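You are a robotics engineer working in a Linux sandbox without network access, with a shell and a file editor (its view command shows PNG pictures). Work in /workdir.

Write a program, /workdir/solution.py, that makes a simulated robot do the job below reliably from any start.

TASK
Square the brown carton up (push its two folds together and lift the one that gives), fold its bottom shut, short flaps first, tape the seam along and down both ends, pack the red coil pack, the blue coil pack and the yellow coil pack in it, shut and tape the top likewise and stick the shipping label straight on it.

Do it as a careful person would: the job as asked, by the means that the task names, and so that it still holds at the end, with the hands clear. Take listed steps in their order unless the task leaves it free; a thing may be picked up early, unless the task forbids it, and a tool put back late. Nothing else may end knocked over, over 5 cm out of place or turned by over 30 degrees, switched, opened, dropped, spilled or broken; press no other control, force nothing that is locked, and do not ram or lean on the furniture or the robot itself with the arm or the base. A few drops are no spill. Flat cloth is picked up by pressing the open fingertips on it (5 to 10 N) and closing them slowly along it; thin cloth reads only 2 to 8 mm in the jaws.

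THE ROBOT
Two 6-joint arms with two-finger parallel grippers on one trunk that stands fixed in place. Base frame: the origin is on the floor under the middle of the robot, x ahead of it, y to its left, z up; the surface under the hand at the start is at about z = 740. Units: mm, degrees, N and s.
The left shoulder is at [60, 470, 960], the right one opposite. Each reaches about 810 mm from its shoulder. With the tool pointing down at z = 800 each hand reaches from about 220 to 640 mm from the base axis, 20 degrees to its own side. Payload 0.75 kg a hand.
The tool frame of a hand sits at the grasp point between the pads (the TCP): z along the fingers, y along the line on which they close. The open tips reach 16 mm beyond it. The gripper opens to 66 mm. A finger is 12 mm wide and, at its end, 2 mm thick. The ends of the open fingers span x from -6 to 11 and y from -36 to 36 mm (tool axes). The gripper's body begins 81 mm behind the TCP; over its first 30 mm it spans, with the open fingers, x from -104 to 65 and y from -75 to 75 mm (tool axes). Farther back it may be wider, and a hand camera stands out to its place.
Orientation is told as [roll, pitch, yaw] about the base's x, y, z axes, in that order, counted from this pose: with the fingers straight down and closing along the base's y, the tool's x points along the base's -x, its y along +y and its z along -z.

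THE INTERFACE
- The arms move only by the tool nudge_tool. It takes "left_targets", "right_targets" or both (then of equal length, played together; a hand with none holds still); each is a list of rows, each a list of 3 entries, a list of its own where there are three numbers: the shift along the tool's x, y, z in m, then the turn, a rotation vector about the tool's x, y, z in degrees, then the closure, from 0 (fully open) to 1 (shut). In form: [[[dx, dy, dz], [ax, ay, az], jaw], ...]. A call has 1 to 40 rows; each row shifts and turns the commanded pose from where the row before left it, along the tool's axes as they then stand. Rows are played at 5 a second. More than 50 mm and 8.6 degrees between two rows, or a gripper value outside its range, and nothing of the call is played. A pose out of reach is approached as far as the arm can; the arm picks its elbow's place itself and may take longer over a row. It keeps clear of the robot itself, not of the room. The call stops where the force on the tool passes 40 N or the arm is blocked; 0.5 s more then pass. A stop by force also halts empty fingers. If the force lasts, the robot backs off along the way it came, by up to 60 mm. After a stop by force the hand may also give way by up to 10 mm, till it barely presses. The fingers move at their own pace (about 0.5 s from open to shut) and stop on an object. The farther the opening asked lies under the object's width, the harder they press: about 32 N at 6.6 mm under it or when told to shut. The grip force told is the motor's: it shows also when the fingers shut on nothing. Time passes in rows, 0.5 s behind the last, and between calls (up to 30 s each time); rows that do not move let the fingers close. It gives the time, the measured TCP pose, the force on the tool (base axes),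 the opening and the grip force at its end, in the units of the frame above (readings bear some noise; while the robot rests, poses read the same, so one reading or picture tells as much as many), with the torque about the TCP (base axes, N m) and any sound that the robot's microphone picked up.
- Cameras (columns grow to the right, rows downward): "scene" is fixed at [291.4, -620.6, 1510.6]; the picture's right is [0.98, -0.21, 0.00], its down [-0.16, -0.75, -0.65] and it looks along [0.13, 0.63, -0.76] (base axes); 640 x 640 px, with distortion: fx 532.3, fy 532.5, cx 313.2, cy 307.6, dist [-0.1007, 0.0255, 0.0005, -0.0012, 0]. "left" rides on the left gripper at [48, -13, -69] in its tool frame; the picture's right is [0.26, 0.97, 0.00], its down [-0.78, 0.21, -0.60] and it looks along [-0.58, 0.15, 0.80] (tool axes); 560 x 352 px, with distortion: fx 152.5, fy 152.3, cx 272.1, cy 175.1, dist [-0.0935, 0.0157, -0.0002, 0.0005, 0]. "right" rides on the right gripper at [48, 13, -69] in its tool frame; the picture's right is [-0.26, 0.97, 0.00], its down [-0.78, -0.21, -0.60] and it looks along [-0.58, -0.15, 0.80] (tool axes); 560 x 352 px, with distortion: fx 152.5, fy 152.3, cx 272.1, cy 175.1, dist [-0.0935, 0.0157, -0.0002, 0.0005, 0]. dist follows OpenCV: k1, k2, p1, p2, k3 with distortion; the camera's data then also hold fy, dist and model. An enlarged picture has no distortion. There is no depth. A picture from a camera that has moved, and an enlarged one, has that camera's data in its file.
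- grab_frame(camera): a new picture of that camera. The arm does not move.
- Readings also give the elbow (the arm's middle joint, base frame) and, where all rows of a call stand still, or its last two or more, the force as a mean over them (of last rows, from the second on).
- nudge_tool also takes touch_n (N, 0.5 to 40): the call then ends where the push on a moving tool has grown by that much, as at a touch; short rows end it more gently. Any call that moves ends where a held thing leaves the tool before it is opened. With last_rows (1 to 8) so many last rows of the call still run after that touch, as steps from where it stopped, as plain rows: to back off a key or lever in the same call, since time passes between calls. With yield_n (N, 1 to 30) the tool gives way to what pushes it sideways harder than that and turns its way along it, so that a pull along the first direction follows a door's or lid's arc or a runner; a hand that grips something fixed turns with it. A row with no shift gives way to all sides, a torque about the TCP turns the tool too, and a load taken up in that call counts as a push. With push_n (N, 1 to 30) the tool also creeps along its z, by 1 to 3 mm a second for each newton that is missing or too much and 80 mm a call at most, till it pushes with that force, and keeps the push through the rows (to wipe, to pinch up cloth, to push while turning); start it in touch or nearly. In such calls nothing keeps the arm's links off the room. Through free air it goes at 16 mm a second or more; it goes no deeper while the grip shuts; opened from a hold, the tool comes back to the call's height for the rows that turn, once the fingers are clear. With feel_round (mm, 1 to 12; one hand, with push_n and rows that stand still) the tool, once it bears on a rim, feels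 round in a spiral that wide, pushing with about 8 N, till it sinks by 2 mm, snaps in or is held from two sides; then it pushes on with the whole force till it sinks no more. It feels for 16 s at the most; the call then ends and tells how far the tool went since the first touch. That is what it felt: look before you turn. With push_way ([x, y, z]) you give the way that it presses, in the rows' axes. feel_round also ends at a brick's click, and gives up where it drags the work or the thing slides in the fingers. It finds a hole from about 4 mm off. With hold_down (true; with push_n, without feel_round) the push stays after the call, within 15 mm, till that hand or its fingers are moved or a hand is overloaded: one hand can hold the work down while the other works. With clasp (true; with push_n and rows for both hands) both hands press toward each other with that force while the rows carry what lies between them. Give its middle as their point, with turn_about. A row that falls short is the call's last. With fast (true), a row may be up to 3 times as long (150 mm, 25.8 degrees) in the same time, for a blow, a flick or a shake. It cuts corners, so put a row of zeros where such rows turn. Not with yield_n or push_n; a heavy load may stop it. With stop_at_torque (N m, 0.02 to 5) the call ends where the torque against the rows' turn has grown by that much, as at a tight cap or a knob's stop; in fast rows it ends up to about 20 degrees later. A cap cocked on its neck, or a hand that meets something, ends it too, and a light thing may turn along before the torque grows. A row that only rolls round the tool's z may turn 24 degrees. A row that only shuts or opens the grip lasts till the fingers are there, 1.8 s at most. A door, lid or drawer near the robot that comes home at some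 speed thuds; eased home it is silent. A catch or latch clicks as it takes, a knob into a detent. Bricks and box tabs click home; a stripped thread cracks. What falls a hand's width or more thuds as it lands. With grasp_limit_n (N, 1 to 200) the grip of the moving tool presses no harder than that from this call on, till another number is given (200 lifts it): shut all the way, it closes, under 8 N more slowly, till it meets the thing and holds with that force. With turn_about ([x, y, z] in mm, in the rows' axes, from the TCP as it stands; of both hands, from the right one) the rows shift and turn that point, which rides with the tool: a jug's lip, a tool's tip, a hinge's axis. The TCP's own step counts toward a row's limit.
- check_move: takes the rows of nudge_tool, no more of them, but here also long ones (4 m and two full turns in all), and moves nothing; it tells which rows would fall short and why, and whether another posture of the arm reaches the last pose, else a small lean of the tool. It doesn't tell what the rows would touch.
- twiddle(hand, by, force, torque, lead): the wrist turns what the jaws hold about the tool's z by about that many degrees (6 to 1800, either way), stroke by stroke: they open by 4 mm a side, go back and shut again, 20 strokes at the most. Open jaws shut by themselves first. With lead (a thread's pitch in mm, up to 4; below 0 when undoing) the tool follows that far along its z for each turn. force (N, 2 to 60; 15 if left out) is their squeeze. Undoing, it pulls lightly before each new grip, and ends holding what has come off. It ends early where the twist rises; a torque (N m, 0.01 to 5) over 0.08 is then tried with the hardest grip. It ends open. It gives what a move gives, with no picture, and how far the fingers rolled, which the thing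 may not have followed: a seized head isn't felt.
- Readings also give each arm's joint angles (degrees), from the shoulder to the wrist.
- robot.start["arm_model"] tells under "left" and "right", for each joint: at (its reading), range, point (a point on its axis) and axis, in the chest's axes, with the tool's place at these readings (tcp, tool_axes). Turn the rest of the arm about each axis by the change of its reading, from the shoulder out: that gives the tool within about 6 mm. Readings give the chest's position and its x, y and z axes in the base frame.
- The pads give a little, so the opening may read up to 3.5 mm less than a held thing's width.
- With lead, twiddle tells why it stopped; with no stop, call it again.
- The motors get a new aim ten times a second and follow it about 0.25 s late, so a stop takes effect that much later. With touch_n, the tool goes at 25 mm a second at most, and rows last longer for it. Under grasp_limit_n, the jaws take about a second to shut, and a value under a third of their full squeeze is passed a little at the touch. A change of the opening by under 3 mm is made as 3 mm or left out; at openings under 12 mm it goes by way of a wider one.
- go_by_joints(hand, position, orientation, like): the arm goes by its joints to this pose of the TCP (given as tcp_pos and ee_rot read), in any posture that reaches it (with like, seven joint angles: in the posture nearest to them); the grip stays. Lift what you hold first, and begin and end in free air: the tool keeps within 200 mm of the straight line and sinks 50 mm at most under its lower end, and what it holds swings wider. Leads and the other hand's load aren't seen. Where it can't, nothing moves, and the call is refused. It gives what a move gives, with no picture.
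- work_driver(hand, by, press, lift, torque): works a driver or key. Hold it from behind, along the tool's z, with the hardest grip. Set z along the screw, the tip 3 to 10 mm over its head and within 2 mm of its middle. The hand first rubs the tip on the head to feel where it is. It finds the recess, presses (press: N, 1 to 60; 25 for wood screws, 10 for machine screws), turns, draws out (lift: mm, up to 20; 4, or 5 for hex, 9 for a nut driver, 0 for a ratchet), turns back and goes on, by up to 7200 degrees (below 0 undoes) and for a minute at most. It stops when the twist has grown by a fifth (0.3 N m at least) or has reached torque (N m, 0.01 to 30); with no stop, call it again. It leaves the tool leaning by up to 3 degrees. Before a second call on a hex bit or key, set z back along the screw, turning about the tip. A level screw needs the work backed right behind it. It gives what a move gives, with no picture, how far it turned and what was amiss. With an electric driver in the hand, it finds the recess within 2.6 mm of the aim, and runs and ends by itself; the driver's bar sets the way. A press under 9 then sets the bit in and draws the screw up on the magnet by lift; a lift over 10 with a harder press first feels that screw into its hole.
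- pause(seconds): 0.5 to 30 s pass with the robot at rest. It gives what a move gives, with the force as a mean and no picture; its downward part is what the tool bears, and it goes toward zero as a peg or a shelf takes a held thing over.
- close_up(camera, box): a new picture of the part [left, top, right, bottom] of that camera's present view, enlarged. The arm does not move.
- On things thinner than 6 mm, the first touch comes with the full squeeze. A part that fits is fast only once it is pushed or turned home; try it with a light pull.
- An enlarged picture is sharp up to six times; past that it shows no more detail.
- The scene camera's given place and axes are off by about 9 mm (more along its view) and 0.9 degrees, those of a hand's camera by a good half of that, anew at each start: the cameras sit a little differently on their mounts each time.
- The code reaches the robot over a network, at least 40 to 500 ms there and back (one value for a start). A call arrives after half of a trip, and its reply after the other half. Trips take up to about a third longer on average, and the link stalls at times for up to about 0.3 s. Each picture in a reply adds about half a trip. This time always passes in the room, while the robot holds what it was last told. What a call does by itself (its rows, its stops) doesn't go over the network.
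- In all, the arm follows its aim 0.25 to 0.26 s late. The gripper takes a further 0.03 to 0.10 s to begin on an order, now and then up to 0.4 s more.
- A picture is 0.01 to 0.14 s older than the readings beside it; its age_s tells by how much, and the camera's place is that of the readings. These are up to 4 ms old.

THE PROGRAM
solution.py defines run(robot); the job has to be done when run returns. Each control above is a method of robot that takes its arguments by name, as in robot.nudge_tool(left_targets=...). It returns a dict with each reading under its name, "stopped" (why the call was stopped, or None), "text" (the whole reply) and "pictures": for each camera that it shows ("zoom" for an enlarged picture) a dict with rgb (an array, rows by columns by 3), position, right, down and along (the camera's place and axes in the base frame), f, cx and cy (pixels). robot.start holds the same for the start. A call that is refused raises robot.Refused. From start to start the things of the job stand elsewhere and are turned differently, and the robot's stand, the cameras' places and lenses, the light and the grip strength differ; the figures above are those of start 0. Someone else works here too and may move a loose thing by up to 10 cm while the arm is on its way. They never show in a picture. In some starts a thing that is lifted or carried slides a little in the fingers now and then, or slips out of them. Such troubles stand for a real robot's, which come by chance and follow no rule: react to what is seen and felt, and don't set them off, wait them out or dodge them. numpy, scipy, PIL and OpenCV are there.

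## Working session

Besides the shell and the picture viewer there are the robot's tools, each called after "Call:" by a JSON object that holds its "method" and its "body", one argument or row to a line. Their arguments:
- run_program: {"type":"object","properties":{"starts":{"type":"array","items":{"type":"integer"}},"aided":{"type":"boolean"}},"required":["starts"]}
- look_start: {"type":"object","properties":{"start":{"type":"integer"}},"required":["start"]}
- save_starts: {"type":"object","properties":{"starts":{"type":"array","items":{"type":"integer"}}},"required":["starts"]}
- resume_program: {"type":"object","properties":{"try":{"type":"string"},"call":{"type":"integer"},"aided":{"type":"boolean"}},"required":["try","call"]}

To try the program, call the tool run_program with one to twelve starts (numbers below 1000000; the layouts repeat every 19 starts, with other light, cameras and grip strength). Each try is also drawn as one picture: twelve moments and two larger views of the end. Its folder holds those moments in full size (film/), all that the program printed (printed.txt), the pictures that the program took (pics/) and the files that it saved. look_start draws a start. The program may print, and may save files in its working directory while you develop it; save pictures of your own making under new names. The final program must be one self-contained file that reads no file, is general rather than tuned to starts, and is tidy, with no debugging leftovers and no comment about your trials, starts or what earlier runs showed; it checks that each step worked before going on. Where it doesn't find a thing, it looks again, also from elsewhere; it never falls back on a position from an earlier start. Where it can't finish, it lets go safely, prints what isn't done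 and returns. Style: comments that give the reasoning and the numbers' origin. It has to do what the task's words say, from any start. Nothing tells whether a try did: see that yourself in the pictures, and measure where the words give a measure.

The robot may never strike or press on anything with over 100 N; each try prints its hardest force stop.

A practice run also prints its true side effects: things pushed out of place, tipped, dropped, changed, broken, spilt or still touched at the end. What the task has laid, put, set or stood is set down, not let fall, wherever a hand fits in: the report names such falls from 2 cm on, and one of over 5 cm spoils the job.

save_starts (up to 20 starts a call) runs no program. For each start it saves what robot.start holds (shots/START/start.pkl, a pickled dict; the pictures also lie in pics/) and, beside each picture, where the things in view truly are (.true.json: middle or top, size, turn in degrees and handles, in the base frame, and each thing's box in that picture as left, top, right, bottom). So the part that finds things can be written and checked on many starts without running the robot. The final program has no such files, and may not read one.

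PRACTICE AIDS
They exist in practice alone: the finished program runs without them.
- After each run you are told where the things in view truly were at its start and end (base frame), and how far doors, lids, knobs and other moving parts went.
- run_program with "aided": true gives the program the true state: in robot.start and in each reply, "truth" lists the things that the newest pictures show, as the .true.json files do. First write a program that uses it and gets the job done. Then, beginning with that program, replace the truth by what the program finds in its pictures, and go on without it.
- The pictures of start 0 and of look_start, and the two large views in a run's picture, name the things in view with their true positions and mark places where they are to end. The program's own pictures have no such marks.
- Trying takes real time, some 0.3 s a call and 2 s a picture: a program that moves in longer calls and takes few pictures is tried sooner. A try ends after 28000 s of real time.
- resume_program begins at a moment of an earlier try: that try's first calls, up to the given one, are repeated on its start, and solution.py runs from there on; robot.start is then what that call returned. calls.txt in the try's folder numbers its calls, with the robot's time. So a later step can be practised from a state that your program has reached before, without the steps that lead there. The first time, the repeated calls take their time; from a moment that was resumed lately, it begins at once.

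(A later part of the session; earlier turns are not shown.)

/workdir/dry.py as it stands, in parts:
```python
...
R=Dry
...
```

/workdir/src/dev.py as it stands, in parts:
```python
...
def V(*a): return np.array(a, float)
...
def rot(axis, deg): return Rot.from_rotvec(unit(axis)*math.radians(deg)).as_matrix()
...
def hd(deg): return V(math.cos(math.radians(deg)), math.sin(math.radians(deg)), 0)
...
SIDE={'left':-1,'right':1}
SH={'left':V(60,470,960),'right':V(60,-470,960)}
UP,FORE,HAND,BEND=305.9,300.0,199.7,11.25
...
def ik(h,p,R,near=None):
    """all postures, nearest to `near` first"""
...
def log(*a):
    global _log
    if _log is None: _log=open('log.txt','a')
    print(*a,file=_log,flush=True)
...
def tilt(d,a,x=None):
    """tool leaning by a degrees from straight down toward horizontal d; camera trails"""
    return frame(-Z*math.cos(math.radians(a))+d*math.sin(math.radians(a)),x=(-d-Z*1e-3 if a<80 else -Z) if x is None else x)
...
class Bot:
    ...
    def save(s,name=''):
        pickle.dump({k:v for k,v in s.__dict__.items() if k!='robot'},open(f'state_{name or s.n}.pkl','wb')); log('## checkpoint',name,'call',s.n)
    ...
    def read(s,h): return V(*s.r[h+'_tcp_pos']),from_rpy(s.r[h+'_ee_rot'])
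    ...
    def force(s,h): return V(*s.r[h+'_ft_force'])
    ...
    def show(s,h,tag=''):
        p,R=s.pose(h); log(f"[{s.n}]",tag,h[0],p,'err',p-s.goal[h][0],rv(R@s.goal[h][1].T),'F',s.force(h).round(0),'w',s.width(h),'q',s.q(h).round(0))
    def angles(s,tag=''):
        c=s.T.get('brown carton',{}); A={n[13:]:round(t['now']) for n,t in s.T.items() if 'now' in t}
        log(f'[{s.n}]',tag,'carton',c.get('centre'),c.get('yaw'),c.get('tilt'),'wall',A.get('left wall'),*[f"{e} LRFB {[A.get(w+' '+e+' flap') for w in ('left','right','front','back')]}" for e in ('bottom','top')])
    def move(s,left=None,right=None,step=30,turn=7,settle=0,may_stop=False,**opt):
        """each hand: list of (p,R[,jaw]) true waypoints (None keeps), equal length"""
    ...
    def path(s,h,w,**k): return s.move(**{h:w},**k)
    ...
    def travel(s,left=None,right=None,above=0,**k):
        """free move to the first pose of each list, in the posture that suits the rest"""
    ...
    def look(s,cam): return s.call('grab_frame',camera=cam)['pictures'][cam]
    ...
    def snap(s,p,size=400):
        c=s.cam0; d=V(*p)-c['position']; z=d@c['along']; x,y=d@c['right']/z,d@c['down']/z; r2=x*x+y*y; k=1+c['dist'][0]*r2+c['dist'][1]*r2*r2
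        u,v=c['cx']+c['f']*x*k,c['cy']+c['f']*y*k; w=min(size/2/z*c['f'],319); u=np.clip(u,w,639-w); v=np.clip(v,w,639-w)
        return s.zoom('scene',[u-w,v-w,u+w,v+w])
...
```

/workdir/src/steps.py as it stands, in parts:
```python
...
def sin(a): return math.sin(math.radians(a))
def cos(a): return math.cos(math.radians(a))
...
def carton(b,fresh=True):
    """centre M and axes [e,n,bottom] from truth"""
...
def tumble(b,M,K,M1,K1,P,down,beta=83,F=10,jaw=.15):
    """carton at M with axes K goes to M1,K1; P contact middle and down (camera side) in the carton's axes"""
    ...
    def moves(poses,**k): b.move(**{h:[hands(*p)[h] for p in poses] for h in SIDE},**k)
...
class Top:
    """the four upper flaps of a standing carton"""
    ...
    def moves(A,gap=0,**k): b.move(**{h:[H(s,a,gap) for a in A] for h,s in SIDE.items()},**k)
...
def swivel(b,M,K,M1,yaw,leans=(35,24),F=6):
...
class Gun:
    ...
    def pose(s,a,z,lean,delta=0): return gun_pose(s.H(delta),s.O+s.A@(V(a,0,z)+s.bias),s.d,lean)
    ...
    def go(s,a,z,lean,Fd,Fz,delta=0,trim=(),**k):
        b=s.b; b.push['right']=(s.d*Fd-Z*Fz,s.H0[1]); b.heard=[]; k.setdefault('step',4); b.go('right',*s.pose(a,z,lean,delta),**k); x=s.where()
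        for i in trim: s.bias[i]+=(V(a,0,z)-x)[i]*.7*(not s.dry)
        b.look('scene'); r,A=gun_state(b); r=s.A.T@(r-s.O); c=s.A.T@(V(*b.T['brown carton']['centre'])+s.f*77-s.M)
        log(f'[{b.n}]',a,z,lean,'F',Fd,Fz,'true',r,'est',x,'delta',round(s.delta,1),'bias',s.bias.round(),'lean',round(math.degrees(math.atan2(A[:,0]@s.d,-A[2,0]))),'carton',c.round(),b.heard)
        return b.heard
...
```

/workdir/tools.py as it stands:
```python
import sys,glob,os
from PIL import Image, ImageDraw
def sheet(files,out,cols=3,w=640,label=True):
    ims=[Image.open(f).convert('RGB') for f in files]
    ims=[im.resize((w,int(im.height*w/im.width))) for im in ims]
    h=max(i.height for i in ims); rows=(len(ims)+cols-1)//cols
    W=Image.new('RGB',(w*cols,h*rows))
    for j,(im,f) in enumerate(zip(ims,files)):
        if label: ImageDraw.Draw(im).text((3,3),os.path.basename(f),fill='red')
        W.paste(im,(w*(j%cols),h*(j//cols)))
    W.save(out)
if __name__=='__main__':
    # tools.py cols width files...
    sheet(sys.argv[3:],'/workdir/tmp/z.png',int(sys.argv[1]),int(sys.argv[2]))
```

```bash
cd /workdir && cat src/steps.py && cat solution.py && cat dry.py && cat last.sh
```

```text
from dev import *
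def sin(a): return math.sin(math.radians(a))
def cos(a): return math.cos(math.radians(a))
def hook(P,d,lean,down=-Z):
    R=frame(down*cos(lean)+d*sin(lean),x=-d*cos(lean)+down*sin(lean))
    return P+R[:,0]*6-R[:,2]*16,R
def stick(P,d,lean,x):
    R=frame(-Z*cos(lean)+d*sin(lean),x=x); return P-R[:,2]*16-R[:,0]*2.5,R
TIP=V(0,0,16)
def carton(b,fresh=True):
    """centre M and axes [e,n,bottom] from truth"""
    if type(b.robot).__name__=='Dry': return b.extra['pose']
    T={t['name'][13:]:V(*t.get('centre',t.get('top'))) for t in b.call('grab_frame',camera='scene')['truth'] if t['name'].startswith('brown carton')}
    model={'':V(0,-77,0),'left wall':V(-112,0,0),'right wall':V(112,0,0),'back wall':V(0,77,0),'inside':V(0,0,44.5)}
    k=[n for n in model if n in T]; A=np.array([model[n] for n in k]); B=np.array([T[n] for n in k])
    R=Rot.align_vectors(B-B.mean(0),A-A.mean(0))[0].as_matrix(); M=B.mean(0)-R@A.mean(0)
    i=np.abs(R[2]).argmax(); R=Rot.align_vectors([Z*np.sign(R[2,i])],[R[:,i]])[0].as_matrix()@R
    log('carton',M,'e',R[:,0].round(2)*100,'bottom',R[:,2].round(2)*100,len(k),'res',np.abs(A@R.T+M-B).max().round(1)); b.extra['pose']=(M,R); return M,R
def square(b):
    c=b.T['brown carton']; e=hd(c['yaw']); O=V(*c['centre']); O[2]=740
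    A=O-110*e; C=O+260*e
    L=lambda s,z=0,t=16: hook(A+e*s+Z*(z+17*sin(t)),e,t); R=lambda s,z=0: hook(C-e*s+Z*(z+9),-e,33)
    b.move(left=L(-12,60),right=R(-12,60))
    b.move(left=L(-8,-2),right=R(-8,-3),step=10)
    b.move(left=L(6,-2),right=R(8,-3),step=3)
    b.push['right']=(-e*12,V(-6,0,16)); b.go('right',settle=3)
    c=b.T['brown carton']; e=hd(c['yaw']); O=V(*c['centre']); O[2]=740; A=O-110*e; B=O+110*e+4*Z
    def d(t): return e*cos(t)+Z*sin(t)
    def arc(t): return hook(B+150*d(t),-e,np.interp(t,[20,70,85,140],[33,8,0,-25]))
    def swing(a0,a1,N,left=None,T=0):
        m=(a0+a1)/2; b.push['right']=(-d(m)*N+d(m+90)*T,V(-6,0,16)); w=[arc(t) for t in np.linspace(a0,a1,5)]
        b.move(right=w,left=None if left is None else [L(2,0,t) for t in np.linspace(*left,5)],step=6); b.angles(f'aim {a1}')
    swing(4,12,16); swing(14,30,10); swing(34,50,8,(16,30)); swing(54,72,8)
    b.path('left',[(b.goal['left'][0]-e*25+Z*30,None),(b.goal['left'][0]-e*145+Z*190,None)])
    swing(74,90,6); swing(94,110,5); swing(114,126,4,T=3); swing(128,136,3,T=5)
    b.call('pause',seconds=10); b.angles('held')
    del b.push['right']; b.path('right',[arc(t) for t in range(130,84,-5)],step=8)
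    b.by('right',e*90+Z*20); b.angles('released')
    b.extra['pose']=(O+79*Z,np.stack([e,Z,np.cross(e,Z)],1))
def tumble(b,M,K,M1,K1,P,down,beta=83,F=10,jaw=.15):
    """carton at M with axes K goes to M1,K1; P contact middle and down (camera side) in the carton's axes"""
    def hands(M,K,gap=0): return {h:hook(M+K@(P+X*s*(114+gap)+down*-8.5),-s*K[:,0],beta,K@down)+(jaw,) for h,s in SIDE.items()}
    def moves(poses,**k): b.move(**{h:[hands(*p)[h] for p in poses] for h in SIDE},**k)
    def squeeze(K):
        for h,s in SIDE.items(): b.push[h]=(-s*K[:,0]*F+Z*1.1,TIP)
    w=rv(K1@K.T); poses=[(V(*M[:2],max(M[2]+30,880)),K)]
    for t in np.linspace(0,1,7)[1:]: poses.append((V(*(M+(M1-M)*t)[:2],915 if t<1 else max(M1[2]+30,860)),rm(w*t)@K))
    b.travel(**{h:[hands(*p)[h] for p in [(M+Z*30,K,40),(M,K)]+poses+[(M1,K1),(M1+Z*40,K1,50)]] for h in SIDE},above=880)
    moves([(M,K,20),(M,K,0)],step=8)
    squeeze(K); moves([(M,K,0)],settle=4); b.show('left'); b.show('right')
    for p in poses: squeeze(p[1]); moves([p],step=12)
    b.angles('turned')
    moves([(M1-Z*4,K1)],step=6,settle=1); b.show('left'); b.show('right')
    b.push.clear(); moves([(M1,K1,15),(M1+Z*40,K1,45)],step=8); b.extra['pose']=(M1,K1)
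def fork(P,d,lean,out,roll,finger,width=66):
    """hand with its jaws along `out`, rolled; P = tip of the outer (+1) or inner (-1) finger"""
    c=out*cos(roll)+Z*sin(roll); down=out*sin(roll)-Z*cos(roll)
    R=frame(down*cos(lean)+d*sin(lean),x=-d*cos(lean)+down*sin(lean))
    return P-finger*c*(width/2+1)-R[:,2]*16-R[:,0]*2.5,R,1-width/66
class Top:
    """the four upper flaps of a standing carton"""
    def __init__(s,M,K):
        s.e=K[:,0]*np.sign(-K[1,0]); s.f=np.cross(Z,s.e); s.O=M+Z*51
    def short(t,s,a,r,gap=0): return t.O-Z*4+s*t.e*110+r*(Z*cos(a)-s*t.e*sin(a))+(4+gap)*(s*t.e*cos(a)+Z*sin(a))
    def long(t,s,a,r,along,gap=0): return t.O+t.e*along+s*t.f*75+r*(Z*cos(a)-s*t.f*sin(a))+(4+gap)*(s*t.f*cos(a)+Z*sin(a))
def crease(b,M,K,tests=((120,10),)):
    t=Top(M,K); e,f=t.e,t.f
    def H(s,a,gap=0):
        lean=44; r=np.interp(a,[0,50,90,120],[62,60,45,36])
        return fork(t.short(s,a,r,gap+8.5*abs(cos(a+lean))),-s*e,lean,f,0,0,46)
    def moves(A,gap=0,**k): b.move(**{h:[H(s,a,gap) for a in A] for h,s in SIDE.items()},**k)
    b.travel(**{h:[H(s,0,45),H(s,60),H(s,120)] for h,s in SIDE.items()},above=M[2]+140)
    moves([0],8,step=15); a0=0
    for a1,T in tests:
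        for h,s in SIDE.items(): b.push[h]=((-s*e*cos(a1)-Z*sin(a1))*(2 if a1<100 else 5),TIP)
        moves(np.linspace(a0,a1,8),step=8,settle=1); b.angles(f'short {a1}')
        b.call('pause',seconds=T); b.push.clear(); a0=a1*.3
        moves(np.linspace(a1,a0,5),8,step=12); b.angles(f'released after {T}')
    b.move(**{h:(b.goal[h][0]+Z*50+s*e*60,None) for h,s in SIDE.items()}); b.angles('released')
def pinch(t,side,end,a,back=0,w=0,lean=55):
    u=Z*cos(a)-side*t.f*sin(a); R=frame(-u*cos(lean)-end*t.e*sin(lean),x=end*t.e*cos(lean)-u*sin(lean))
    return t.long(side,a,63,end*100,-2)-R[:,2]*back,R,1-w/66
def fold(b,M,K):
    t=Top(M,K); e,f,O=t.e,t.f,t.O
    W=lambda z,w=66: (O-f*5+Z*(z+16),frame(-Z,x=-f),1-w/66)
    FAR=lambda *a: pinch(t,1,-1,*a); NEAR=lambda *a: pinch(t,-1,1,*a)
    b.travel(right=[W(90,50),W(-20)],left=[FAR(0,60,50),FAR(0),FAR(35),FAR(70)],above=M[2]+140)
    b.go('right',*W(12,50),step=15); b.go('right',*W(12),settle=2); b.angles('in')
    b.push['right']=(-Z*2,TIP)
    for z in (0,-10,-18): b.go('right',*W(z),step=4,settle=1); b.angles(f'wedge {z}'); b.show('right')
    b.snap(O,500); b.look('right')
    b.go('left',*FAR(0,0,50),step=12); b.go('left',*FAR(0),settle=3); b.show('left')
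    b.push['left']=(-Z*3,TIP)
    for a0,a1 in ((0,20),(25,40),(45,60)): b.path('left',[FAR(a) for a in np.linspace(a0,a1,4)],step=6,turn=3); b.angles(f'far {a1}')
    b.show('left'); b.snap(O,500)
    del b.push['right']; b.go('right',*W(-18,40)); b.go('right',*W(100,40),step=15); b.angles('wedge out')
    b.path('left',[FAR(a) for a in (65,70,75)],step=6,turn=3); b.angles('far 75')
    b.travel(right=[NEAR(0,60,50),NEAR(0),NEAR(35),NEAR(75)],above=M[2]+140)
    b.go('right',*NEAR(0,0,50),step=12); b.go('right',*NEAR(0),settle=3); b.push['right']=(-Z*3,TIP)
    b.path('right',[NEAR(a) for a in range(5,76,10)],step=6,turn=3); b.angles('near 75'); b.snap(O,500)
    b.call('pause',seconds=6); b.push.clear()
    for w in ((55,0,0),(46,0,25),(46,60,25)): b.move(left=FAR(*w),right=NEAR(*w),step=10,settle=1)
    b.angles('released'); b.snap(O,500)
def take_gun(b,phi=72):
    b.travel(right=(V(340,-470,960),frame(-Z,x=-Y),.1),above=1010); b.look('right'); b.T.setdefault('red tape gun',{'centre':[351,-566,769],'yaw':-90,'tilt':0,'handles':[[333,-473,769]]})
    g=b.T['red tape gun']; u=hd(g['yaw']); v=np.cross(Z,u); P=V(*g['centre'])-u*72-v*18; P[2]=777; b.extra['gun home']=(P,u)
    R=frame(-Z,x=u); b.go('right',P+Z*110,R)
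    b.go('right',P+Z*30); b.go('right',P,step=8,settle=1); b.go('right',jaw=1,settle=4); b.gun(tag='grip')
    b.load['right']=(2.5,V(0,0,12)); b.go('right',P+Z*60+u*10,step=12); b.gun(tag='60')
    b.go('right',P+Z*170+u*50,step=15); b.gun(tag='170'); b.load['right']=(4.5,V(0,0,110))
    b.go('right',P+Z*250+u*70,step=15); b.gun(tag='250')
    if type(b.robot).__name__=='Dry': return
    G=b.held()[0]; a=phi-math.degrees(math.atan2(G[2,0],G[0,0]))
    b.go('right',R=rot(np.cross(Z,u),-a)@R,turn=3,settle=3); b.gun(tag='tilt'); b.go('right',R=R); b.gun(tag='back')
def swivel(b,M,K,M1,yaw,leans=(35,24),F=6):
    e=Top(M,K).e; a0=math.degrees(math.atan2(e[1],e[0]))
    def hands(t,gap=0,up=0):
        e=hd(a0+(yaw-a0)*t); c=M+(M1-M)*min(1,t*3)+Z*(up+15)
        return {h:hook(c+s*e*(114+gap),-s*e,l)+(0,) for (h,s),l in zip(SIDE.items(),leans)}
    def moves(P,**k): b.move(**{h:[hands(*p)[h] for p in P] for h in SIDE},**k)
    b.travel(**{h:[hands(*p)[h] for p in [(0,25,70),(0,),(.5,),(1,),(1,20,60)]] for h in SIDE},above=M[2]+125)
    moves([(0,15)]); moves([(0,)],step=8)
    for t0,t1 in ((0,.33),(.33,.67),(.67,1)):
        for h,s in SIDE.items(): b.push[h]=(-s*hd(a0+(yaw-a0)*(t0+t1)/2)*F,TIP)
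        moves([(t,) for t in np.linspace(t0,t1,4)],step=10,turn=4)
    b.push.clear(); moves([(1,15),(1,20,60)])
    b.extra['pose']=(M1,rot(Z,yaw-a0)@K)
def put_gun(b):
    P,u=b.extra['gun home']; R=frame(-Z,x=u)
    b.travel(right=[(P+Z*230+u*65,R),(P,R)],above=1100)
    b.go('right',P+Z*170+u*65,step=12); b.gun(tag='170'); b.load['right']=(2.5,V(0,0,12))
    for z,a in ((130,42),(90,20),(50,8),(20,2)): b.go('right',P+Z*z+u*a,step=8); b.gun(tag=z)
    del b.load['right']; b.go('right',P,step=5,settle=2); b.gun(tag=0); b.go('right',jaw=.2,settle=3); b.go('right',P+Z*110); b.look('right'); b.gun(tag='put')
class Gun:
    def __init__(s,b,M,K):
        t=Top(M,K); s.b=b; s.M=M; s.d,s.f,s.O=-t.e,t.f,t.O+4*Z; s.A=np.stack([s.d,s.f,Z],1); s.dry=type(b.robot).__name__=='Dry'
        s.H0=hold(72,(29,-15.4,79)) if s.dry else b.held(); s.w0=b.width('right'); s.bias=np.zeros(3); s.sign=1; s.delta=0
        b.load['right']=(4.5,s.H0[1]+s.H0[0]@V(-112,51,0))
    def H(s,delta):
        G,r=s.H0; T=rot(G[:,2],delta); g=V(2,0,10); return T@G,g+T@(r-g)
    def pose(s,a,z,lean,delta=0): return gun_pose(s.H(delta),s.O+s.A@(V(a,0,z)+s.bias),s.d,lean)
    def where(s):
        s.delta=s.sign*min(6,max(0,s.b.width('right')-s.w0)*4.8); p,R=s.b.pose('right'); return s.A.T@(p+R@s.H(s.delta)[1]-s.O)
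    def go(s,a,z,lean,Fd,Fz,delta=0,trim=(),**k):
        b=s.b; b.push['right']=(s.d*Fd-Z*Fz,s.H0[1]); b.heard=[]; k.setdefault('step',4); b.go('right',*s.pose(a,z,lean,delta),**k); x=s.where()
        for i in trim: s.bias[i]+=(V(a,0,z)-x)[i]*.7*(not s.dry)
        b.look('scene'); r,A=gun_state(b); r=s.A.T@(r-s.O); c=s.A.T@(V(*b.T['brown carton']['centre'])+s.f*77-s.M)
        log(f'[{b.n}]',a,z,lean,'F',Fd,Fz,'true',r,'est',x,'delta',round(s.delta,1),'bias',s.bias.round(),'lean',round(math.degrees(math.atan2(A[:,0]@s.d,-A[2,0]))),'carton',c.round(),b.heard)
        return b.heard
def tape(b,M,K):
    g=Gun(b,M,K); O,d,f=g.O,g.d,g.f
    g.go(-134,-50,3,0,0,trim=(1,2)); g.sign=1
    for F in (3,5,7,9):
        if g.go(-128,-50,3,F,0,6,trim=(1,2),settle=3): break
    g.go(-128,-30,3,F+1,0,6,trim=(1,)); g.go(-128,-10,3,F+1,0,6,trim=(1,))
    g.go(-130,-10,0,0,0,0,settle=3); g.go(-126,14,-3,0,0,trim=(1,)); g.go(-106,17,-8,0,0,trim=(0,1))
    g.go(-101,14,-8,0,2,settle=1); g.go(-96,14,-9,1,6,2,settle=2); g.go(-50,14,-18,2,7,6,trim=(1,))
    del b.push['left']; b.by('left',Z*15,step=5); b.by('left',Z*25+f*40+d*20)
    L=lambda z: hook(O+d*40+f*55+Z*z,hd(-85),58)+(1,)
    b.go('left',*L(40)); b.go('left',*L(0),step=8); b.push['left']=(-Z*7,TIP); b.go('left',settle=3); b.show('left')
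    g.go(25,14,-30,2,7,6,trim=(0,1)); g.go(85,14,-40,2,7,6,trim=(0,1)); g.go(103,14,-42,2,7,6,trim=(1,)); b.save('corner')
    g.go(103,16,-55,0,0,0); g.sign=-1; g.go(126,14,-62,0,0); g.go(134,-8,-62,0,0,trim=(0,1,2))
    for F in (0,3,6,9,12,15,18):
        if g.go(128,-8,-62,-F,0,g.delta,trim=(1,2),settle=2): break
    for z in (-30,-50): g.go(128,z,-62,-F-2,0,-6,trim=(1,))
    b.snap(O+d*114,200); b.save('down')
    for l in (-48,-42,-36,-30):
        if g.go(128,-50,l,-F,0,-6,turn=2,settle=1): break
    g.go(165,-40,-40,0,0); b.snap(O,350); del b.push['right'],b.push['left']
    b.by('left',Z*80+Y*40); b.go('right',*g.pose(160,60,-40),step=15); b.go('right',*g.pose(0,80,-20))
import sys; sys.path.insert(0,'/workdir/src')
from steps import *
def run(robot):
    b=Bot(robot,'/workdir/runs/058_start5/state_lying.pkl'); M,K=b.extra['pose']; e=hd(-90)
    b.move(**{h:(b.goal[h][0]+Z*60,None) for h in SIDE})
    K1=np.stack([e,-X,-Z],1); tumble(b,M,K,V(390,-130,795),K1,V(0,-25,-30),Z); b.angles(); b.snap(M,600); M,K=carton(b); b.save('upright')
    log([t for n,t in b.T.items() if 'goal' in n or 'pack' in n])
import sys,os,pickle,runpy,json,glob
sys.path.insert(0,'/workdir/src'); os.chdir('/workdir/tmp')
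if os.path.exists('log.txt'): os.remove('log.txt')
import dev
class Dry: start={}
R=Dry
if len(sys.argv)>1:
    R.start=pickle.load(open(f'/workdir/shots/{sys.argv[1]}/start.pkl','rb')); R.start['truth']=[]
    for f in glob.glob(f'/workdir/shots/{sys.argv[1]}/pics/*.true.json'):
        d=json.load(open(f)); R.start['truth']+=d if isinstance(d,list) else d['things']
    if sys.argv[1]=='5': R.start['truth'].append({'name':'red tape gun','centre':[351,-566,769],'yaw':-90,'tilt':0,'handles':[[333,-473,769]]})
try: runpy.run_path('/workdir/solution.py')['run'](R()); print('dry ok')
except Exception as e:
    import traceback; print([l.strip() for l in traceback.format_exc().split('\n') if 'solution.py' in l],repr(e)); os.system('tail -n 1 log.txt'); sys.exit(1)
#!/bin/bash
# show log of the last run, make a sheet of its pictures (G = grep pattern on names)
d=$(ls -d /workdir/runs/* | tail -1); echo $d; cut -c1-${W:-330} $d/log.txt | tail -n ${N:-100}; tail -n 5 $d/printed.txt
fs=$(ls $d/pics/*.png | grep -v "/000_" | grep -E "${G:-.}" | tail -n ${P:-12}); [ -n "$fs" ] && python3 /workdir/tools.py ${1:-3} ${2:-420} $fs
```

View /workdir/start0/pics/000_scene.png

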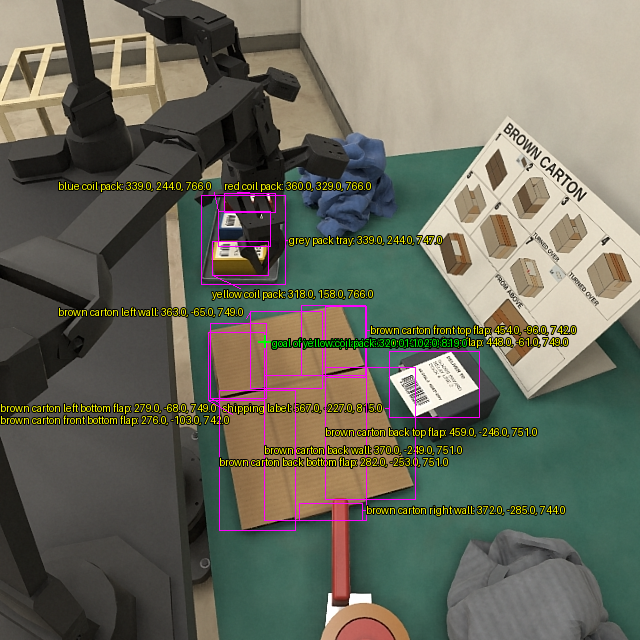

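```bash
cd /workdir && cat src/vis.py && cat tmp/cal2.py && ls shots/5 shots/5/pics && python3 -c "
import json,glob
for f in sorted(glob.glob('shots/5/pics/*.true.json')):
    d=json.load(open(f)); d=d if isinstance(d,list) else d['things']
    print(f)
    for t in d: print('  ',{k:v for k,v in t.items() if k!='box'})
    break
"
```

```text
import cv2, numpy as np, math
from dev import *
class Cam:
    def __init__(s,pic,pos=None,R=None):
        s.rgb=pic.get('rgb'); s.pos=V(*pic['position']) if pos is None else pos
        if R is None:
            R=np.stack([pic['right'],pic['down'],pic['along']],1); u,_,vt=np.linalg.svd(R); R=u@vt
        s.R=R; s.f=V(pic['f'],pic.get('fy',pic['f'])); s.c=V(pic['cx'],pic['cy']); s.d=np.array(pic.get('dist',[0]*5),float); s.pic=pic
    def at(s,pos,R): return Cam(s.pic,pos,R)
    def project(s,P):
        Q=(np.asarray(P,float)-s.pos)@s.R; z=np.maximum(Q[...,2],1e-3); x,y=Q[...,0]/z,Q[...,1]/z; r2=x*x+y*y
        bad=r2>9; r2=np.minimum(r2,9)
        k1,k2,p1,p2,k3=s.d; k=1+r2*(k1+r2*(k2+r2*k3))
        uv=np.stack([x*k+2*p1*x*y+p2*(r2+2*x*x),y*k+p1*(r2+2*y*y)+2*p2*x*y],-1)*s.f+s.c
        uv[bad]=-1e4
        return uv
    def rays(s,uv):
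        uv=np.asarray(uv,float); K=np.array([[s.f[0],0,s.c[0]],[0,s.f[1],s.c[1]],[0,0,1]])
        xy=cv2.undistortPointsIter(uv.reshape(-1,1,2),K,s.d,None,None,(3,30,1e-6)).reshape(uv.shape)
        return np.concatenate([xy,np.ones(uv.shape[:-1]+(1,))],-1)@s.R.T
    def on_plane(s,uv,z):
        d=s.rays(uv); return s.pos+d*((z-s.pos[2])/d[...,2])[...,None]
    def top(s,x0,x1,y0,y1,z,res=1.0):
        """rectified view from above: rows = -x, columns = -y"""
        xs=np.arange(x1,x0,-res); ys=np.arange(y1,y0,-res); P=np.stack(np.broadcast_arrays(xs[:,None],ys[None,:],z),-1)
        uv=s.project(P).astype(np.float32); return cv2.remap(s.rgb,uv[...,0],uv[...,1],cv2.INTER_LINEAR)
def draw(cam,segs,im=None,col=(255,0,255),k=2):
    if im is None: im=cv2.resize(cam.rgb,None,fx=k,fy=k,interpolation=cv2.INTER_CUBIC)
    for a,b in segs:
        uv=cam.project(np.linspace(a,b,20)); uv=uv[uv[:,0]>-1e3]
        if len(uv)>1: cv2.polylines(im,[(((uv+0.5)*k-0.5)*16).astype(np.int32)],False,col,1,cv2.LINE_AA,4)
    return im
def save(ims,cols=2,out='/workdir/tmp/z.png'):
    h=max(i.shape[0] for i in ims); w=max(i.shape[1] for i in ims); rows=(len(ims)+cols-1)//cols
    W=np.zeros((h*rows,w*cols,3),np.uint8)
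    for j,i in enumerate(ims):
        if i.ndim==2: i=np.dstack([i]*3)
        W[h*(j//cols):h*(j//cols)+i.shape[0],w*(j%cols):w*(j%cols)+i.shape[1]]=i
    cv2.imwrite(out,W[...,::-1])
CAL={(5,'left'):(V(-11.36,1.6,6.45,-.19,-.39,-.05),V(.47,.13,-.3,-1.47,.38,1.18)),(5,'right'):(V(-4.39,-.31,4.73,-.22,-.84,-3.19),V(-.65,-.03,.22,1.84,-.89,-2.5)),
     (15,'left'):(V(-6.16,4.14,3.35,.04,-.3,1.1),V(-.29,-.11,.07,1.35,-.43,-3.3)),(15,'right'):(V(4.59,-.2,-3.41,-.52,.21,.07),V(.43,.21,-.3,-.28,-.4,-1.05))}
def truecam(pic,h,r,start=5):
    p=V(*r[h+'_tcp_pos']); R=from_rpy(r[h+'_ee_rot']); q=ik(h,p,R,np.delete(V(*r[h+'_joint angles']),2))[0]; cam=Cam(pic); m,off=CAL[start,h]
    p1,R1=fk(h,q+off); return cam.at(p1+R1@(R.T@(cam.pos-p)+m[:3]),R1@rm(m[3:])@R.T@cam.R)
def rect(cam,O,a,b,ra,rb,res=0.5,grid=20):
    A=np.arange(ra[0],ra[1],res); B=np.arange(rb[1],rb[0],-res); P=O+A[None,:,None]*a+B[:,None,None]*b
    uv=cam.project(P).astype(np.float32); im=cv2.remap(cam.rgb,uv[...,0],uv[...,1],cv2.INTER_CUBIC)
    if grid:
        for x in range(int(math.ceil(ra[0]/grid))*grid,int(ra[1]),grid):
            i=int((x-ra[0])/res); im[::3,i]=(255,255,0); cv2.putText(im,str(x),(i+1,10),0,0.33,(255,255,255))
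        for y in range(int(math.ceil((rb[0]+1)/grid))*grid,int(rb[1]),grid):
            j=int((rb[1]-y)/res); im[j,::3]=(255,255,0); cv2.putText(im,str(y),(1,j-1),0,0.33,(255,255,255))
    return im
import sys; sys.path.insert(0,'/workdir/src'); sys.path.insert(0,'/workdir/tmp')
from cal1 import *
np.set_printoptions(precision=2)
def axes(h,q):
    s=SIDE[h]; R0=rot(Z,s*q[0]); el=SH[h]+R0@rot(Y,q[1]+BEND)@V(0,0,UP); R2=R0@rot(Y,q[1]+q[2]); wr=el+R2@V(0,0,FORE)
    R3=R2@rot(Z,s*q[3]); R=R3@rot(Y,q[4])@rot(Z,s*q[5])
    return np.array([s*Z,R0[:,1],R0[:,1],s*R2[:,2],R3[:,1],s*R[:,2]]),np.array([SH[h],SH[h],el,wr,wr,wr]),R
def gtorque(h,q):
    A,P,R=axes(h,q); el,wr=P[2],P[3]
    M=[(0.8,SH[h]+(el-SH[h])*0.7,1),(0.75,el+(wr-el)*0.55,2),(0.8,wr+R[:,2]*85-R[:,0]*8,5)]
    return np.array([sum(A[j]@np.cross((c-P[j])/1000,-Z*9.81*m) for m,c,l in M if j<=l) for j in range(6)])
def run(runname,h,terms,fitgeo=True):
    D=pickle.load(open(runname+'/cal.pkl','rb')); F=[(i,f) for i,f in pickle.load(open(runname+'/fit.pkl','rb')) if D['data'][i]['h']==h and np.abs(f['x'][:3]).max()<30 and len(f['sm'])>40]
    obs=[]
    for i,f in F:
        d=D['data'][i]; r=d['r']; p=V(*r[h+'_tcp_pos']); R=from_rpy(r[h+'_ee_rot']); q=ik(h,p,R,np.delete(V(*r[h+'_joint angles']),2))[0]; cam=Cam(d['pic'])
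        A,P,_=axes(h,q); Fm=V(*r[h+'_ft_force']); Mm=V(*r[h+'_torque']); fr=np.array([A[j]@(np.cross((p-P[j])/1000,Fm)+Mm) for j in range(6)])
        obs.append(dict(q=q,cam=cam,mp=R.T@(cam.pos-p),mR=R.T@cam.R,g=gtorque(h,q),fr=fr,f=f,p=p,R=R))
    names=['off']+terms
    def pose(x,o):
        dq=x[6:12].copy()
        for k,t in enumerate(terms):
            c=x[12+6*k:18+6*k]
            dq+=c*{'g':o['g'],'sg':np.tanh(o['g']/0.05),'fr':o['fr'],'sfr':np.tanh(o['fr']/0.05),'q':o['q']/100,'sin':np.sin(np.radians(o['q'])),'cos':np.cos(np.radians(o['q']))}[t]
        return fk(h,o['q']+dq)
    n=12+6*len(terms)
    def res(x,per=False):
        S=model(D['T'],G0+x[n:n+19]); out=[]
        for o in obs:
            p,R=pose(x,o); cam=o['cam'].at(p+R@(o['mp']+x[:3])+x[-6:-3],rm(x[-3:])@R@rm(x[3:6])@o['mR']); f=o['f']
            out.append(((cam.project(geom(S,f['sm'])[0])-f['obs'])*f['n']).sum(1))
        if per: return out
        return np.concatenate(out+[x[:3]/5,x[3:6]/1,x[6:n]/5,x[n:n+19]/1,x[-6:-3]*(0.3 if BASE else 100),x[-3:]*100])
    r=least_squares(res,np.zeros(n+25),loss='soft_l1',f_scale=0.5,max_nfev=15); x=r.x
    per=res(x,True)
    print(runname[-7:],h,terms,'med',round(np.median(np.abs(np.concatenate(per))),3),'p90',round(np.percentile([np.median(np.abs(p)) for p in per],90),2),len(obs))
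    print('    mount',x[:6],'base',x[-6:-3])
    for k,t in enumerate(names): print('   ',t,x[6+6*k:12+6*k])
    if VERB: print('    geo',(G0+x[n:n+19])[:10])
    return x
BASE=False;VERB=True
if __name__=='__main__':
  for rn in ('runs/007_start5','runs/007_start15'):
    for h in SIDE:
        for terms in eval(sys.argv[1]): run(rn,h,terms)
shots/5:
pics
start.pkl

shots/5/pics:
000_left.json
000_left.png
000_left.true.json
000_right.json
000_right.png
000_right.true.json
000_scene.json
000_scene.png
000_scene.true.json
shots/5/pics/000_left.true.json
   {'name': 'brown carton', 'centre': [412.0, -144.0, 742.0], 'size': [220.0, 101.0, 4.0], 'yaw': -83.0, 'tilt': 0, 'foot_top_z': [740.0, 744.0]}
   {'name': 'red coil pack', 'centre': [423.0, 302.0, 766.0], 'size': [54.0, 104.0, 44.0], 'yaw': -88.0, 'tilt': 0, 'foot_top_z': [744.0, 788.0]}
   {'name': 'brown carton inside', 'top': [368.0, -150.0, 819.0], 'size': [208.0, 138.0], 'yaw': -83.0}
   {'name': 'blue coil pack', 'centre': [425.0, 214.0, 766.0], 'size': [54.0, 104.0, 44.0], 'yaw': -90.0, 'tilt': 0, 'foot_top_z': [744.0, 788.0]}
   {'name': 'yellow coil pack', 'centre': [426.0, 126.0, 766.0], 'size': [54.0, 104.0, 44.0], 'yaw': -87.0, 'tilt': 0, 'foot_top_z': [744.0, 788.0]}
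   {'name': 'shipping label', 'centre': [619.0, -307.0, 815.0], 'size': [76.0, 114.0, 0.0], 'yaw': -84.0, 'tilt': 0, 'foot_top_z': [814.0, 816.0]}
   {'name': 'grey pack tray', 'centre': [425.0, 214.0, 747.0], 'size': [270.0, 150.0, 14.0], 'yaw': -89.0, 'tilt': 0, 'foot_top_z': [740.0, 754.0]}
   {'name': 'brown carton front bottom flap', 'centre': [324.0, -156.0, 742.0], 'handles': [[290.0, -124.0, 742.0]], 'moves': 'turns', 'axis': [-0.13, 0.99, 0.0], 'pivot': [362.0, -151.0, 742.0], 'now': 0.0, 'shut_open': [90.0, 0.0]}
   {'name': 'brown carton left bottom flap', 'centre': [324.0, -121.0, 749.0], 'handles': [[297.0, -148.0, 749.0]], 'moves': 'turns', 'axis': [0.13, -0.99, 0.03], 'pivot': [362.0, -116.0, 749.0], 'now': 0.0, 'shut_open': [90.0, 0.0]}
   {'name': 'brown carton left wall', 'centre': [408.0, -110.0, 749.0], 'moves': 'turns', 'axis': [-0.99, -0.13, 0.0], 'pivot': [418.0, -184.0, 749.0], 'now': 2.0, 'shut_open': [90.0, 0.0]}
   {'name': 'brown carton back bottom flap', 'centre': [344.0, -305.0, 751.0], 'handles': [[319.0, -344.0, 750.0]], 'moves': 'turns', 'axis': [0.13, -0.99, 0.0], 'pivot': [382.0, -300.0, 751.0], 'now': 0.2, 'shut_open': [90.0, 0.0]}
   {'name': 'brown carton back wall', 'centre': [432.0, -293.0, 751.0], 'moves': 'turns', 'axis': [-0.99, -0.13, 0.0], 'pivot': [446.0, -402.0, 749.0], 'now': 178.0, 'shut_open': [90.0, 0.0]}
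   {'name': 'blue work shirt', 'centre': [625.0, 288.0, 784.0], 'corners': [[537.0, 359.0, 743.0], [559.0, 144.0, 747.0], [734.0, 217.0, 750.0], [689.0, 364.0, 802.0]], 'top_z': 885.0, 'own_corners': [[533.0, 280.0, 743.0], [636.0, 306.0, 742.0], [545.0, 164.0, 752.0], [558.0, 347.0, 741.0]], 'lies_open': 0.12, 'neck': [734.0, 257.0, 745.0]}
   {'name': 'brown carton right wall', 'centre': [436.0, -328.0, 744.0], 'moves': 'turns', 'axis': [-0.99, -0.13, 0.0], 'pivot': [427.0, -254.0, 743.0], 'now': 2.0, 'shut_open': [90.0, 0.0]}
   {'name': 'brown carton left top flap', 'centre': [492.0, -99.0, 749.0], 'handles': [[522.0, -95.0, 749.0]], 'moves': 'turns', 'axis': [-0.13, 0.99, -0.03], 'pivot': [454.0, -104.0, 749.0], 'now': 0.0, 'shut_open': [90.0, 0.0]}
   {'name': 'brown carton front top flap', 'centre': [501.0, -133.0, 742.0], 'handles': [[530.0, -129.0, 742.0]], 'moves': 'turns', 'axis': [0.13, -0.99, 0.0], 'pivot': [463.0, -138.0, 742.0], 'now': 0.0, 'shut_open': [90.0, 0.0]}
```

```bash
cd /workdir && cat > tmp/lay.py <<'E'
import json,glob,pickle
L={}
for s in range(19):
    T={}
    for f in glob.glob(f'/workdir/shots/{s}/pics/*.true.json'):
        d=json.load(open(f)); d=d if isinstance(d,list) else d['things']
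        for t in d: T[t['name']]=t
    L[s]=T
if __name__=='__main__':
  for s,T in L.items():
    def g(n):
        t=T.get(n); return '      -        ' if not t else '%4d %4d %4d |'%(t['centre'][0],t['centre'][1],t.get('yaw',0))
    print('%2d'%s,*[g(n) for n in ('brown carton','grey pack tray','yellow coil pack','red coil pack','shipping label','red tape gun')],[(n[:14],[int(v) for v in t['centre'][:2]]) for n,t in T.items() if not any(k in n for k in('carton','pack','label','gun')) and 'centre' in t])
E
python3 tmp/lay.py
```

```text
 0  365 -100  -88 |  339  244 -104 |  318  158 -102 |  360  329 -102 |  567 -227  -78 |       -         []
 1  397  -78 -102 |  378  228  -97 |  367  141  -95 |  388  315  -95 |  640 -225  -85 |       -         []
 2  417 -138  -84 |  412  174 -106 |  387   90 -104 |  437  259 -105 |  619 -282  -62 |       -         []
 3       -          375  197 -103 |  354  112 -101 |  395  283 -102 |  590 -368 -100 |       -         []
 4  319  -75  -90 |  314  232  -88 |  317  144  -86 |  311  320  -86 |  533 -285  -90 |       -         [('blue work shir', [525, 338])]
 5  412 -144  -83 |  425  214  -89 |  426  126  -87 |  423  302  -88 |  619 -307  -84 |       -         [('blue work shir', [625, 288])]
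 6  421  -83  -80 |  438  215  -92 |  435  127  -90 |  442  303  -91 |  673 -363  -72 |       -         [('blue work shir', [675, 238])]
 7       -          399  190  -90 |  399  102  -88 |  399  278  -89 |  633 -335  -90 |       -         []
 8  436  -61 -108 |  439  278  -89 |  439  190  -87 |  438  366  -88 |  621 -232  -60 |       -         []
 9  396  -91 -106 |  347  245  -86 |  354  157  -84 |  341  333  -84 |  561 -331 -116 |       -         [('blue work shir', [576, 338])]
10       -          378  275   94 |  372  363   96 |  384  187   95 |  551 -264 -111 |       -         []
11  376 -105  -83 |  334  246  -75 |  356  161  -73 |  311  332  -74 |  560 -290  -83 |       -         [('blue work shir', [575, 338])]
12  388 -130 -100 |  418  214   86 |  425  302   88 |  411  126   87 |  605 -367  -87 |       -         []
13  407  -40  -97 |  347  239  -94 |  341  152  -92 |  354  327  -93 |  568 -321  -94 |       -         [('blue work shir', [576, 338])]
14  472 -173 -104 |  465  123  -96 |  455   35  -94 |  475  210  -95 |  683 -325  -75 |       -         []
15  369  -75  -90 |  349  240  -90 |  349  152  -88 |  349  328  -88 |  583 -285  -90 |       -         []
16  369  -25  -90 |  349  290  -90 |  349  202  -88 |  349  378  -89 |  583 -235  -90 |       -         [('blue work shir', [576, 388])]
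17  369  -75  -90 |  349  240  -90 |  349  152  -88 |  349  328  -89 |  583 -285  -90 |       -         [('blue work shir', [576, 338])]
18  369  -25  -90 |  349  290  -90 |  349  202  -88 |  349  378  -89 |  583 -235  -90 |       -         [('blue work shir', [576, 388])]
```

```bash
cd /workdir && python3 - <<'E'
import re
s=open('src/steps.py').read()
s=s.replace("[(M+Z*30,K,40),(M,K)]+poses+[(M1,K1),(M1+Z*40,K1,50)]] for h in SIDE},above=880)\n    moves([(M,K,20),(M,K,0)],step=8)",
"[(M+Z*60,K,20),(M,K)]+poses+[(M1,K1),(M1+Z*60,K1,20)]] for h in SIDE},above=900)\n    moves([(M,K,14)],step=12); moves([(M,K,0)],step=8)")
s=s.replace("moves([(M1,K1,15),(M1+Z*40,K1,45)],step=8)","moves([(M1,K1,12),(M1+Z*70,K1,25)],step=8)")
s+='''
def pack(b,M,K,name,s,roll,lean=24,off=25,n0=-36,clear=0):
    t=Top(M,K); e,f=t.e,t.f; floor=748
    b.travel(left=(V(380,150,1010),tilt(X,10)),above=960); b.look('left')
    p=b.T[name]; a=hd(p['yaw']+90); a*=np.sign(a[0]); C=V(*p['centre']); R=tilt(a,lean); tip=C+a*off+Z*7
    G=(tip-R[:,2]*16-R[:,0]*2.5,R); A=np.stack([a,np.cross(Z,a),Z],1)
    def at(C1,A1): T=A1@A.T; return C1+T@(G[0]-C),T@R
    A1=rot(f,roll*np.sign(s))@np.stack([f,-e,Z],1); C1=M+e*s-f*(n0+off); C1[2]=floor+22*cos(roll)+27*sin(roll)+clear
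    b.travel(left=[(G[0]+Z*70,R,0),G,(G[0]+Z*190,R),at(C1+Z*190,A1),at(C1,A1)],above=850)
    b.go('left',*G,step=12,settle=1); b.show('left','at pack'); b.go('left',jaw=1,settle=3); b.show('left','grip'); b.load['left']=(1.5,V(0,0,20))
    b.go('left',G[0]+Z*200); b.look('left'); pp,RR=b.pose('left'); log('in hand',RR.T@(V(*b.T[name]['centre'])-pp),'planned',R.T@(C-G[0]),b.T[name]['tilt'],'F',b.force('left'))
    b.go('left',*at(C1-e*15*np.sign(s)+Z*190,A1)); b.show('left','above'); b.look('left')
    for z in (120,70,35,10,-3):
        b.go('left',*at(C1-e*np.sign(s)*15*z/190+Z*z,A1),step=10,settle=1); b.show('left',f'z {z}'); b.look('scene'); b.angles(); log('   pack',V(*b.T[name]['centre'])-C1,b.T[name]['tilt'])
    b.snap(M+Z*80,450); b.look('left')
    del b.load['left']; b.go('left',jaw=0,settle=3); b.look('left'); log('   pack',V(*b.T[name]['centre'])-M,b.T[name]['tilt'],b.T[name]['yaw'])
    b.go('left',*at(C1-e*15*np.sign(s)+Z*170,A1),step=15); b.look('left'); b.look('scene'); b.angles(); log('   pack',V(*b.T[name]['centre'])-M,b.T[name]['tilt'],b.T[name]['yaw'])
'''
open('src/steps.py','w').write(s)
E
cat > solution.py <<'E'
import sys; sys.path.insert(0,'/workdir/src')
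from steps import *
def run(robot):
    b=Bot(robot,'/workdir/runs/057_start5/state_taped.pkl'); M,K=carton(b); e=hd(-90)
    K1=np.stack([e,-Z,X],1); tumble(b,M,K,V(390,-180,819),K1,V(0,-25,15),-Z); M,K=carton(b)
    b.move(**{h:(b.goal[h][0]+Z*30,None) for h in SIDE})
    K1=np.stack([e,-X,-Z],1); tumble(b,M,K,V(345,-150,795),K1,V(0,-25,-30),Z); b.angles(); M,K=carton(b); b.save('upright')
    swivel(b,M,K,V(M[0],-45,M[2]),-90,(35,35)); M,K=carton(b)
    b.move(**{h:(b.goal[h][0]+Z*100+s*e*60,None) for h,s in SIDE.items()}); b.save('packing')
    pack(b,M,K,'red coil pack',66,22); b.save('red')
E
cat runs/057_start5/calls.txt | tail -n 3; ls runs/057_start5/*.pkl; cp runs/058_start5/solution.py tmp/s58.py 2>/dev/null; cat tmp/s58.py; python3 dry.py
```

```text
198 473.8 s grab_frame
199 475.6 s nudge_tool
200 475.7 s close_up
runs/057_start5/state_corner.pkl
runs/057_start5/state_down.pkl
runs/057_start5/state_taped.pkl
import sys; sys.path.insert(0,'/workdir/src')
from steps import *
def run(robot):
    b=Bot(robot,'/workdir/runs/057_start5/state_taped.pkl'); M,K=b.extra['pose']; e=hd(-90)
    b.by('left',V(0,60,40))
    K1=np.stack([e,-Z,X],1); tumble(b,M,K,V(390,-150,819),K1,V(0,-25,15),-Z); b.angles(); b.snap(M,600); M,K=carton(b); b.save('lying')
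    b.move(**{h:(b.goal[h][0]+Z*60,None) for h in SIDE})
    K1=np.stack([e,-X,-Z],1); tumble(b,M,K,V(390,-150,795),K1,V(0,-25,-30),Z); b.angles(); b.snap(M,600); M,K=carton(b); b.save('upright')
!! no posture left [(-100, array([ 29.3,  12.4, 119.2, -25. ,  30. ,  51.1])), (-104, array([  29.3,   12.4,  119.2,  155. ,  -30. , -128.9]))]
["try: runpy.run_path('/workdir/solution.py')['run'](R()); print('dry ok')", 'File "/workdir/solution.py", line 10, in run'] RuntimeError('posture')
```

```bash
cd /workdir && cat > tmp/t1.py <<'E'
import sys; sys.path.insert(0,'/workdir/src')
from steps import *
e=hd(-90); f=X
for M in (V(345,-45,792),V(320,-30,792),V(345,-20,792)):
  for s,roll in ((66,22),(0,0),(-66,22)):
    a=X; C=V(423,302,766); R=tilt(a,24); tip=C+a*25+Z*7; G=tip-R[:,2]*16; A=np.eye(3)
    A1=rot(f,roll*np.sign(s)+1e-9)@np.stack([f,-e,Z],1); C1=M+e*s-f*(-11)*-1; C1[2]=778
    for z in (0,190):
        p=C1+A1@(G-C)+Z*z; RR=A1@R; w=p-RR[:,2]*HAND
        print(M,s,z,'wrist',w,round(np.linalg.norm(w-SH['left'])),ik('left',p,RR)[:1])
E
python3 tmp/t1.py
```

```text
[345. -45. 792.] 66 0 wrist [ 271.3 -187.4  967.2] 691 []
[345. -45. 792.] 66 190 wrist [ 271.3 -187.4 1157.2] 718 []
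[345. -45. 792.] 0 0 wrist [271.3 -45.  982.1] 557 [array([ 67.7,  53.6,  57.6, -25.3,  61.8,  78.4])]
[345. -45. 792.] 0 190 wrist [ 271.3  -45.  1172.1] 596 [array([ 67.7,  47.5,  32.3, -22.1,  90.6,  65.6])]
[345. -45. 792.] -66 0 wrist [271.3  97.4 967.2] 428 [array([ 60.4,  33.3, 101.3, -36.2,  18.3,  97. ])]
[345. -45. 792.] -66 190 wrist [ 271.3   97.4 1157.2] 472 [array([ 60.4,  15.6,  89.1, -14.9,  45.9,  72.8])]
[320. -30. 792.] 66 0 wrist [ 246.3 -172.4  967.2] 669 []
[320. -30. 792.] 66 190 wrist [ 246.3 -172.4 1157.2] 697 []
[320. -30. 792.] 0 0 wrist [246.3 -30.  982.1] 534 [array([ 69.6,  48.5,  67.6, -26.7,  58. ,  82.7])]
[320. -30. 792.] 0 190 wrist [ 246.3  -30.  1172.1] 574 [array([ 69.6,  38.6,  48.5, -22.5,  84.5,  70.1])]
[320. -30. 792.] -66 0 wrist [246.3 112.4 967.2] 403 [array([ 62.5,  30.1, 107.8, -44.9,  16.7, 107.7])]
[320. -30. 792.] -66 190 wrist [ 246.3  112.4 1157.2] 449 [array([ 62.5,  11. ,  95.7, -16.8,  44.5,  76.2])]
[345. -20. 792.] 66 0 wrist [ 271.3 -162.4  967.2] 667 []
[345. -20. 792.] 66 190 wrist [ 271.3 -162.4 1157.2] 695 []
[345. -20. 792.] 0 0 wrist [271.3 -20.  982.1] 534 [array([ 66.7,  48.5,  67.6, -26.5,  56.9,  80. ])]
[345. -20. 792.] 0 190 wrist [ 271.3  -20.  1172.1] 574 [array([ 66.7,  38.6,  48.5, -22.1,  83.4,  67.4])]
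[345. -20. 792.] -66 0 wrist [271.3 122.4 967.2] 407 [array([ 58.7,  30.5, 106.9, -40. ,  15.3,  99.8])]
[345. -20. 792.] -66 190 wrist [ 271.3  122.4 1157.2] 452 [array([ 58.7,  11.6,  94.8, -14.2,  43.8,  71.1])]
```

```bash
cd /workdir && sed -i 's/A1=rot(f,roll\*np.sign(s))@/A1=rot(f,-roll*np.sign(s)+1e-9)@/' src/steps.py && sed -i 's/V(M\[0\],-45,M\[2\])/V(M[0],-40,M[2])/' solution.py && python3 dry.py
```

```text
dry ok
```

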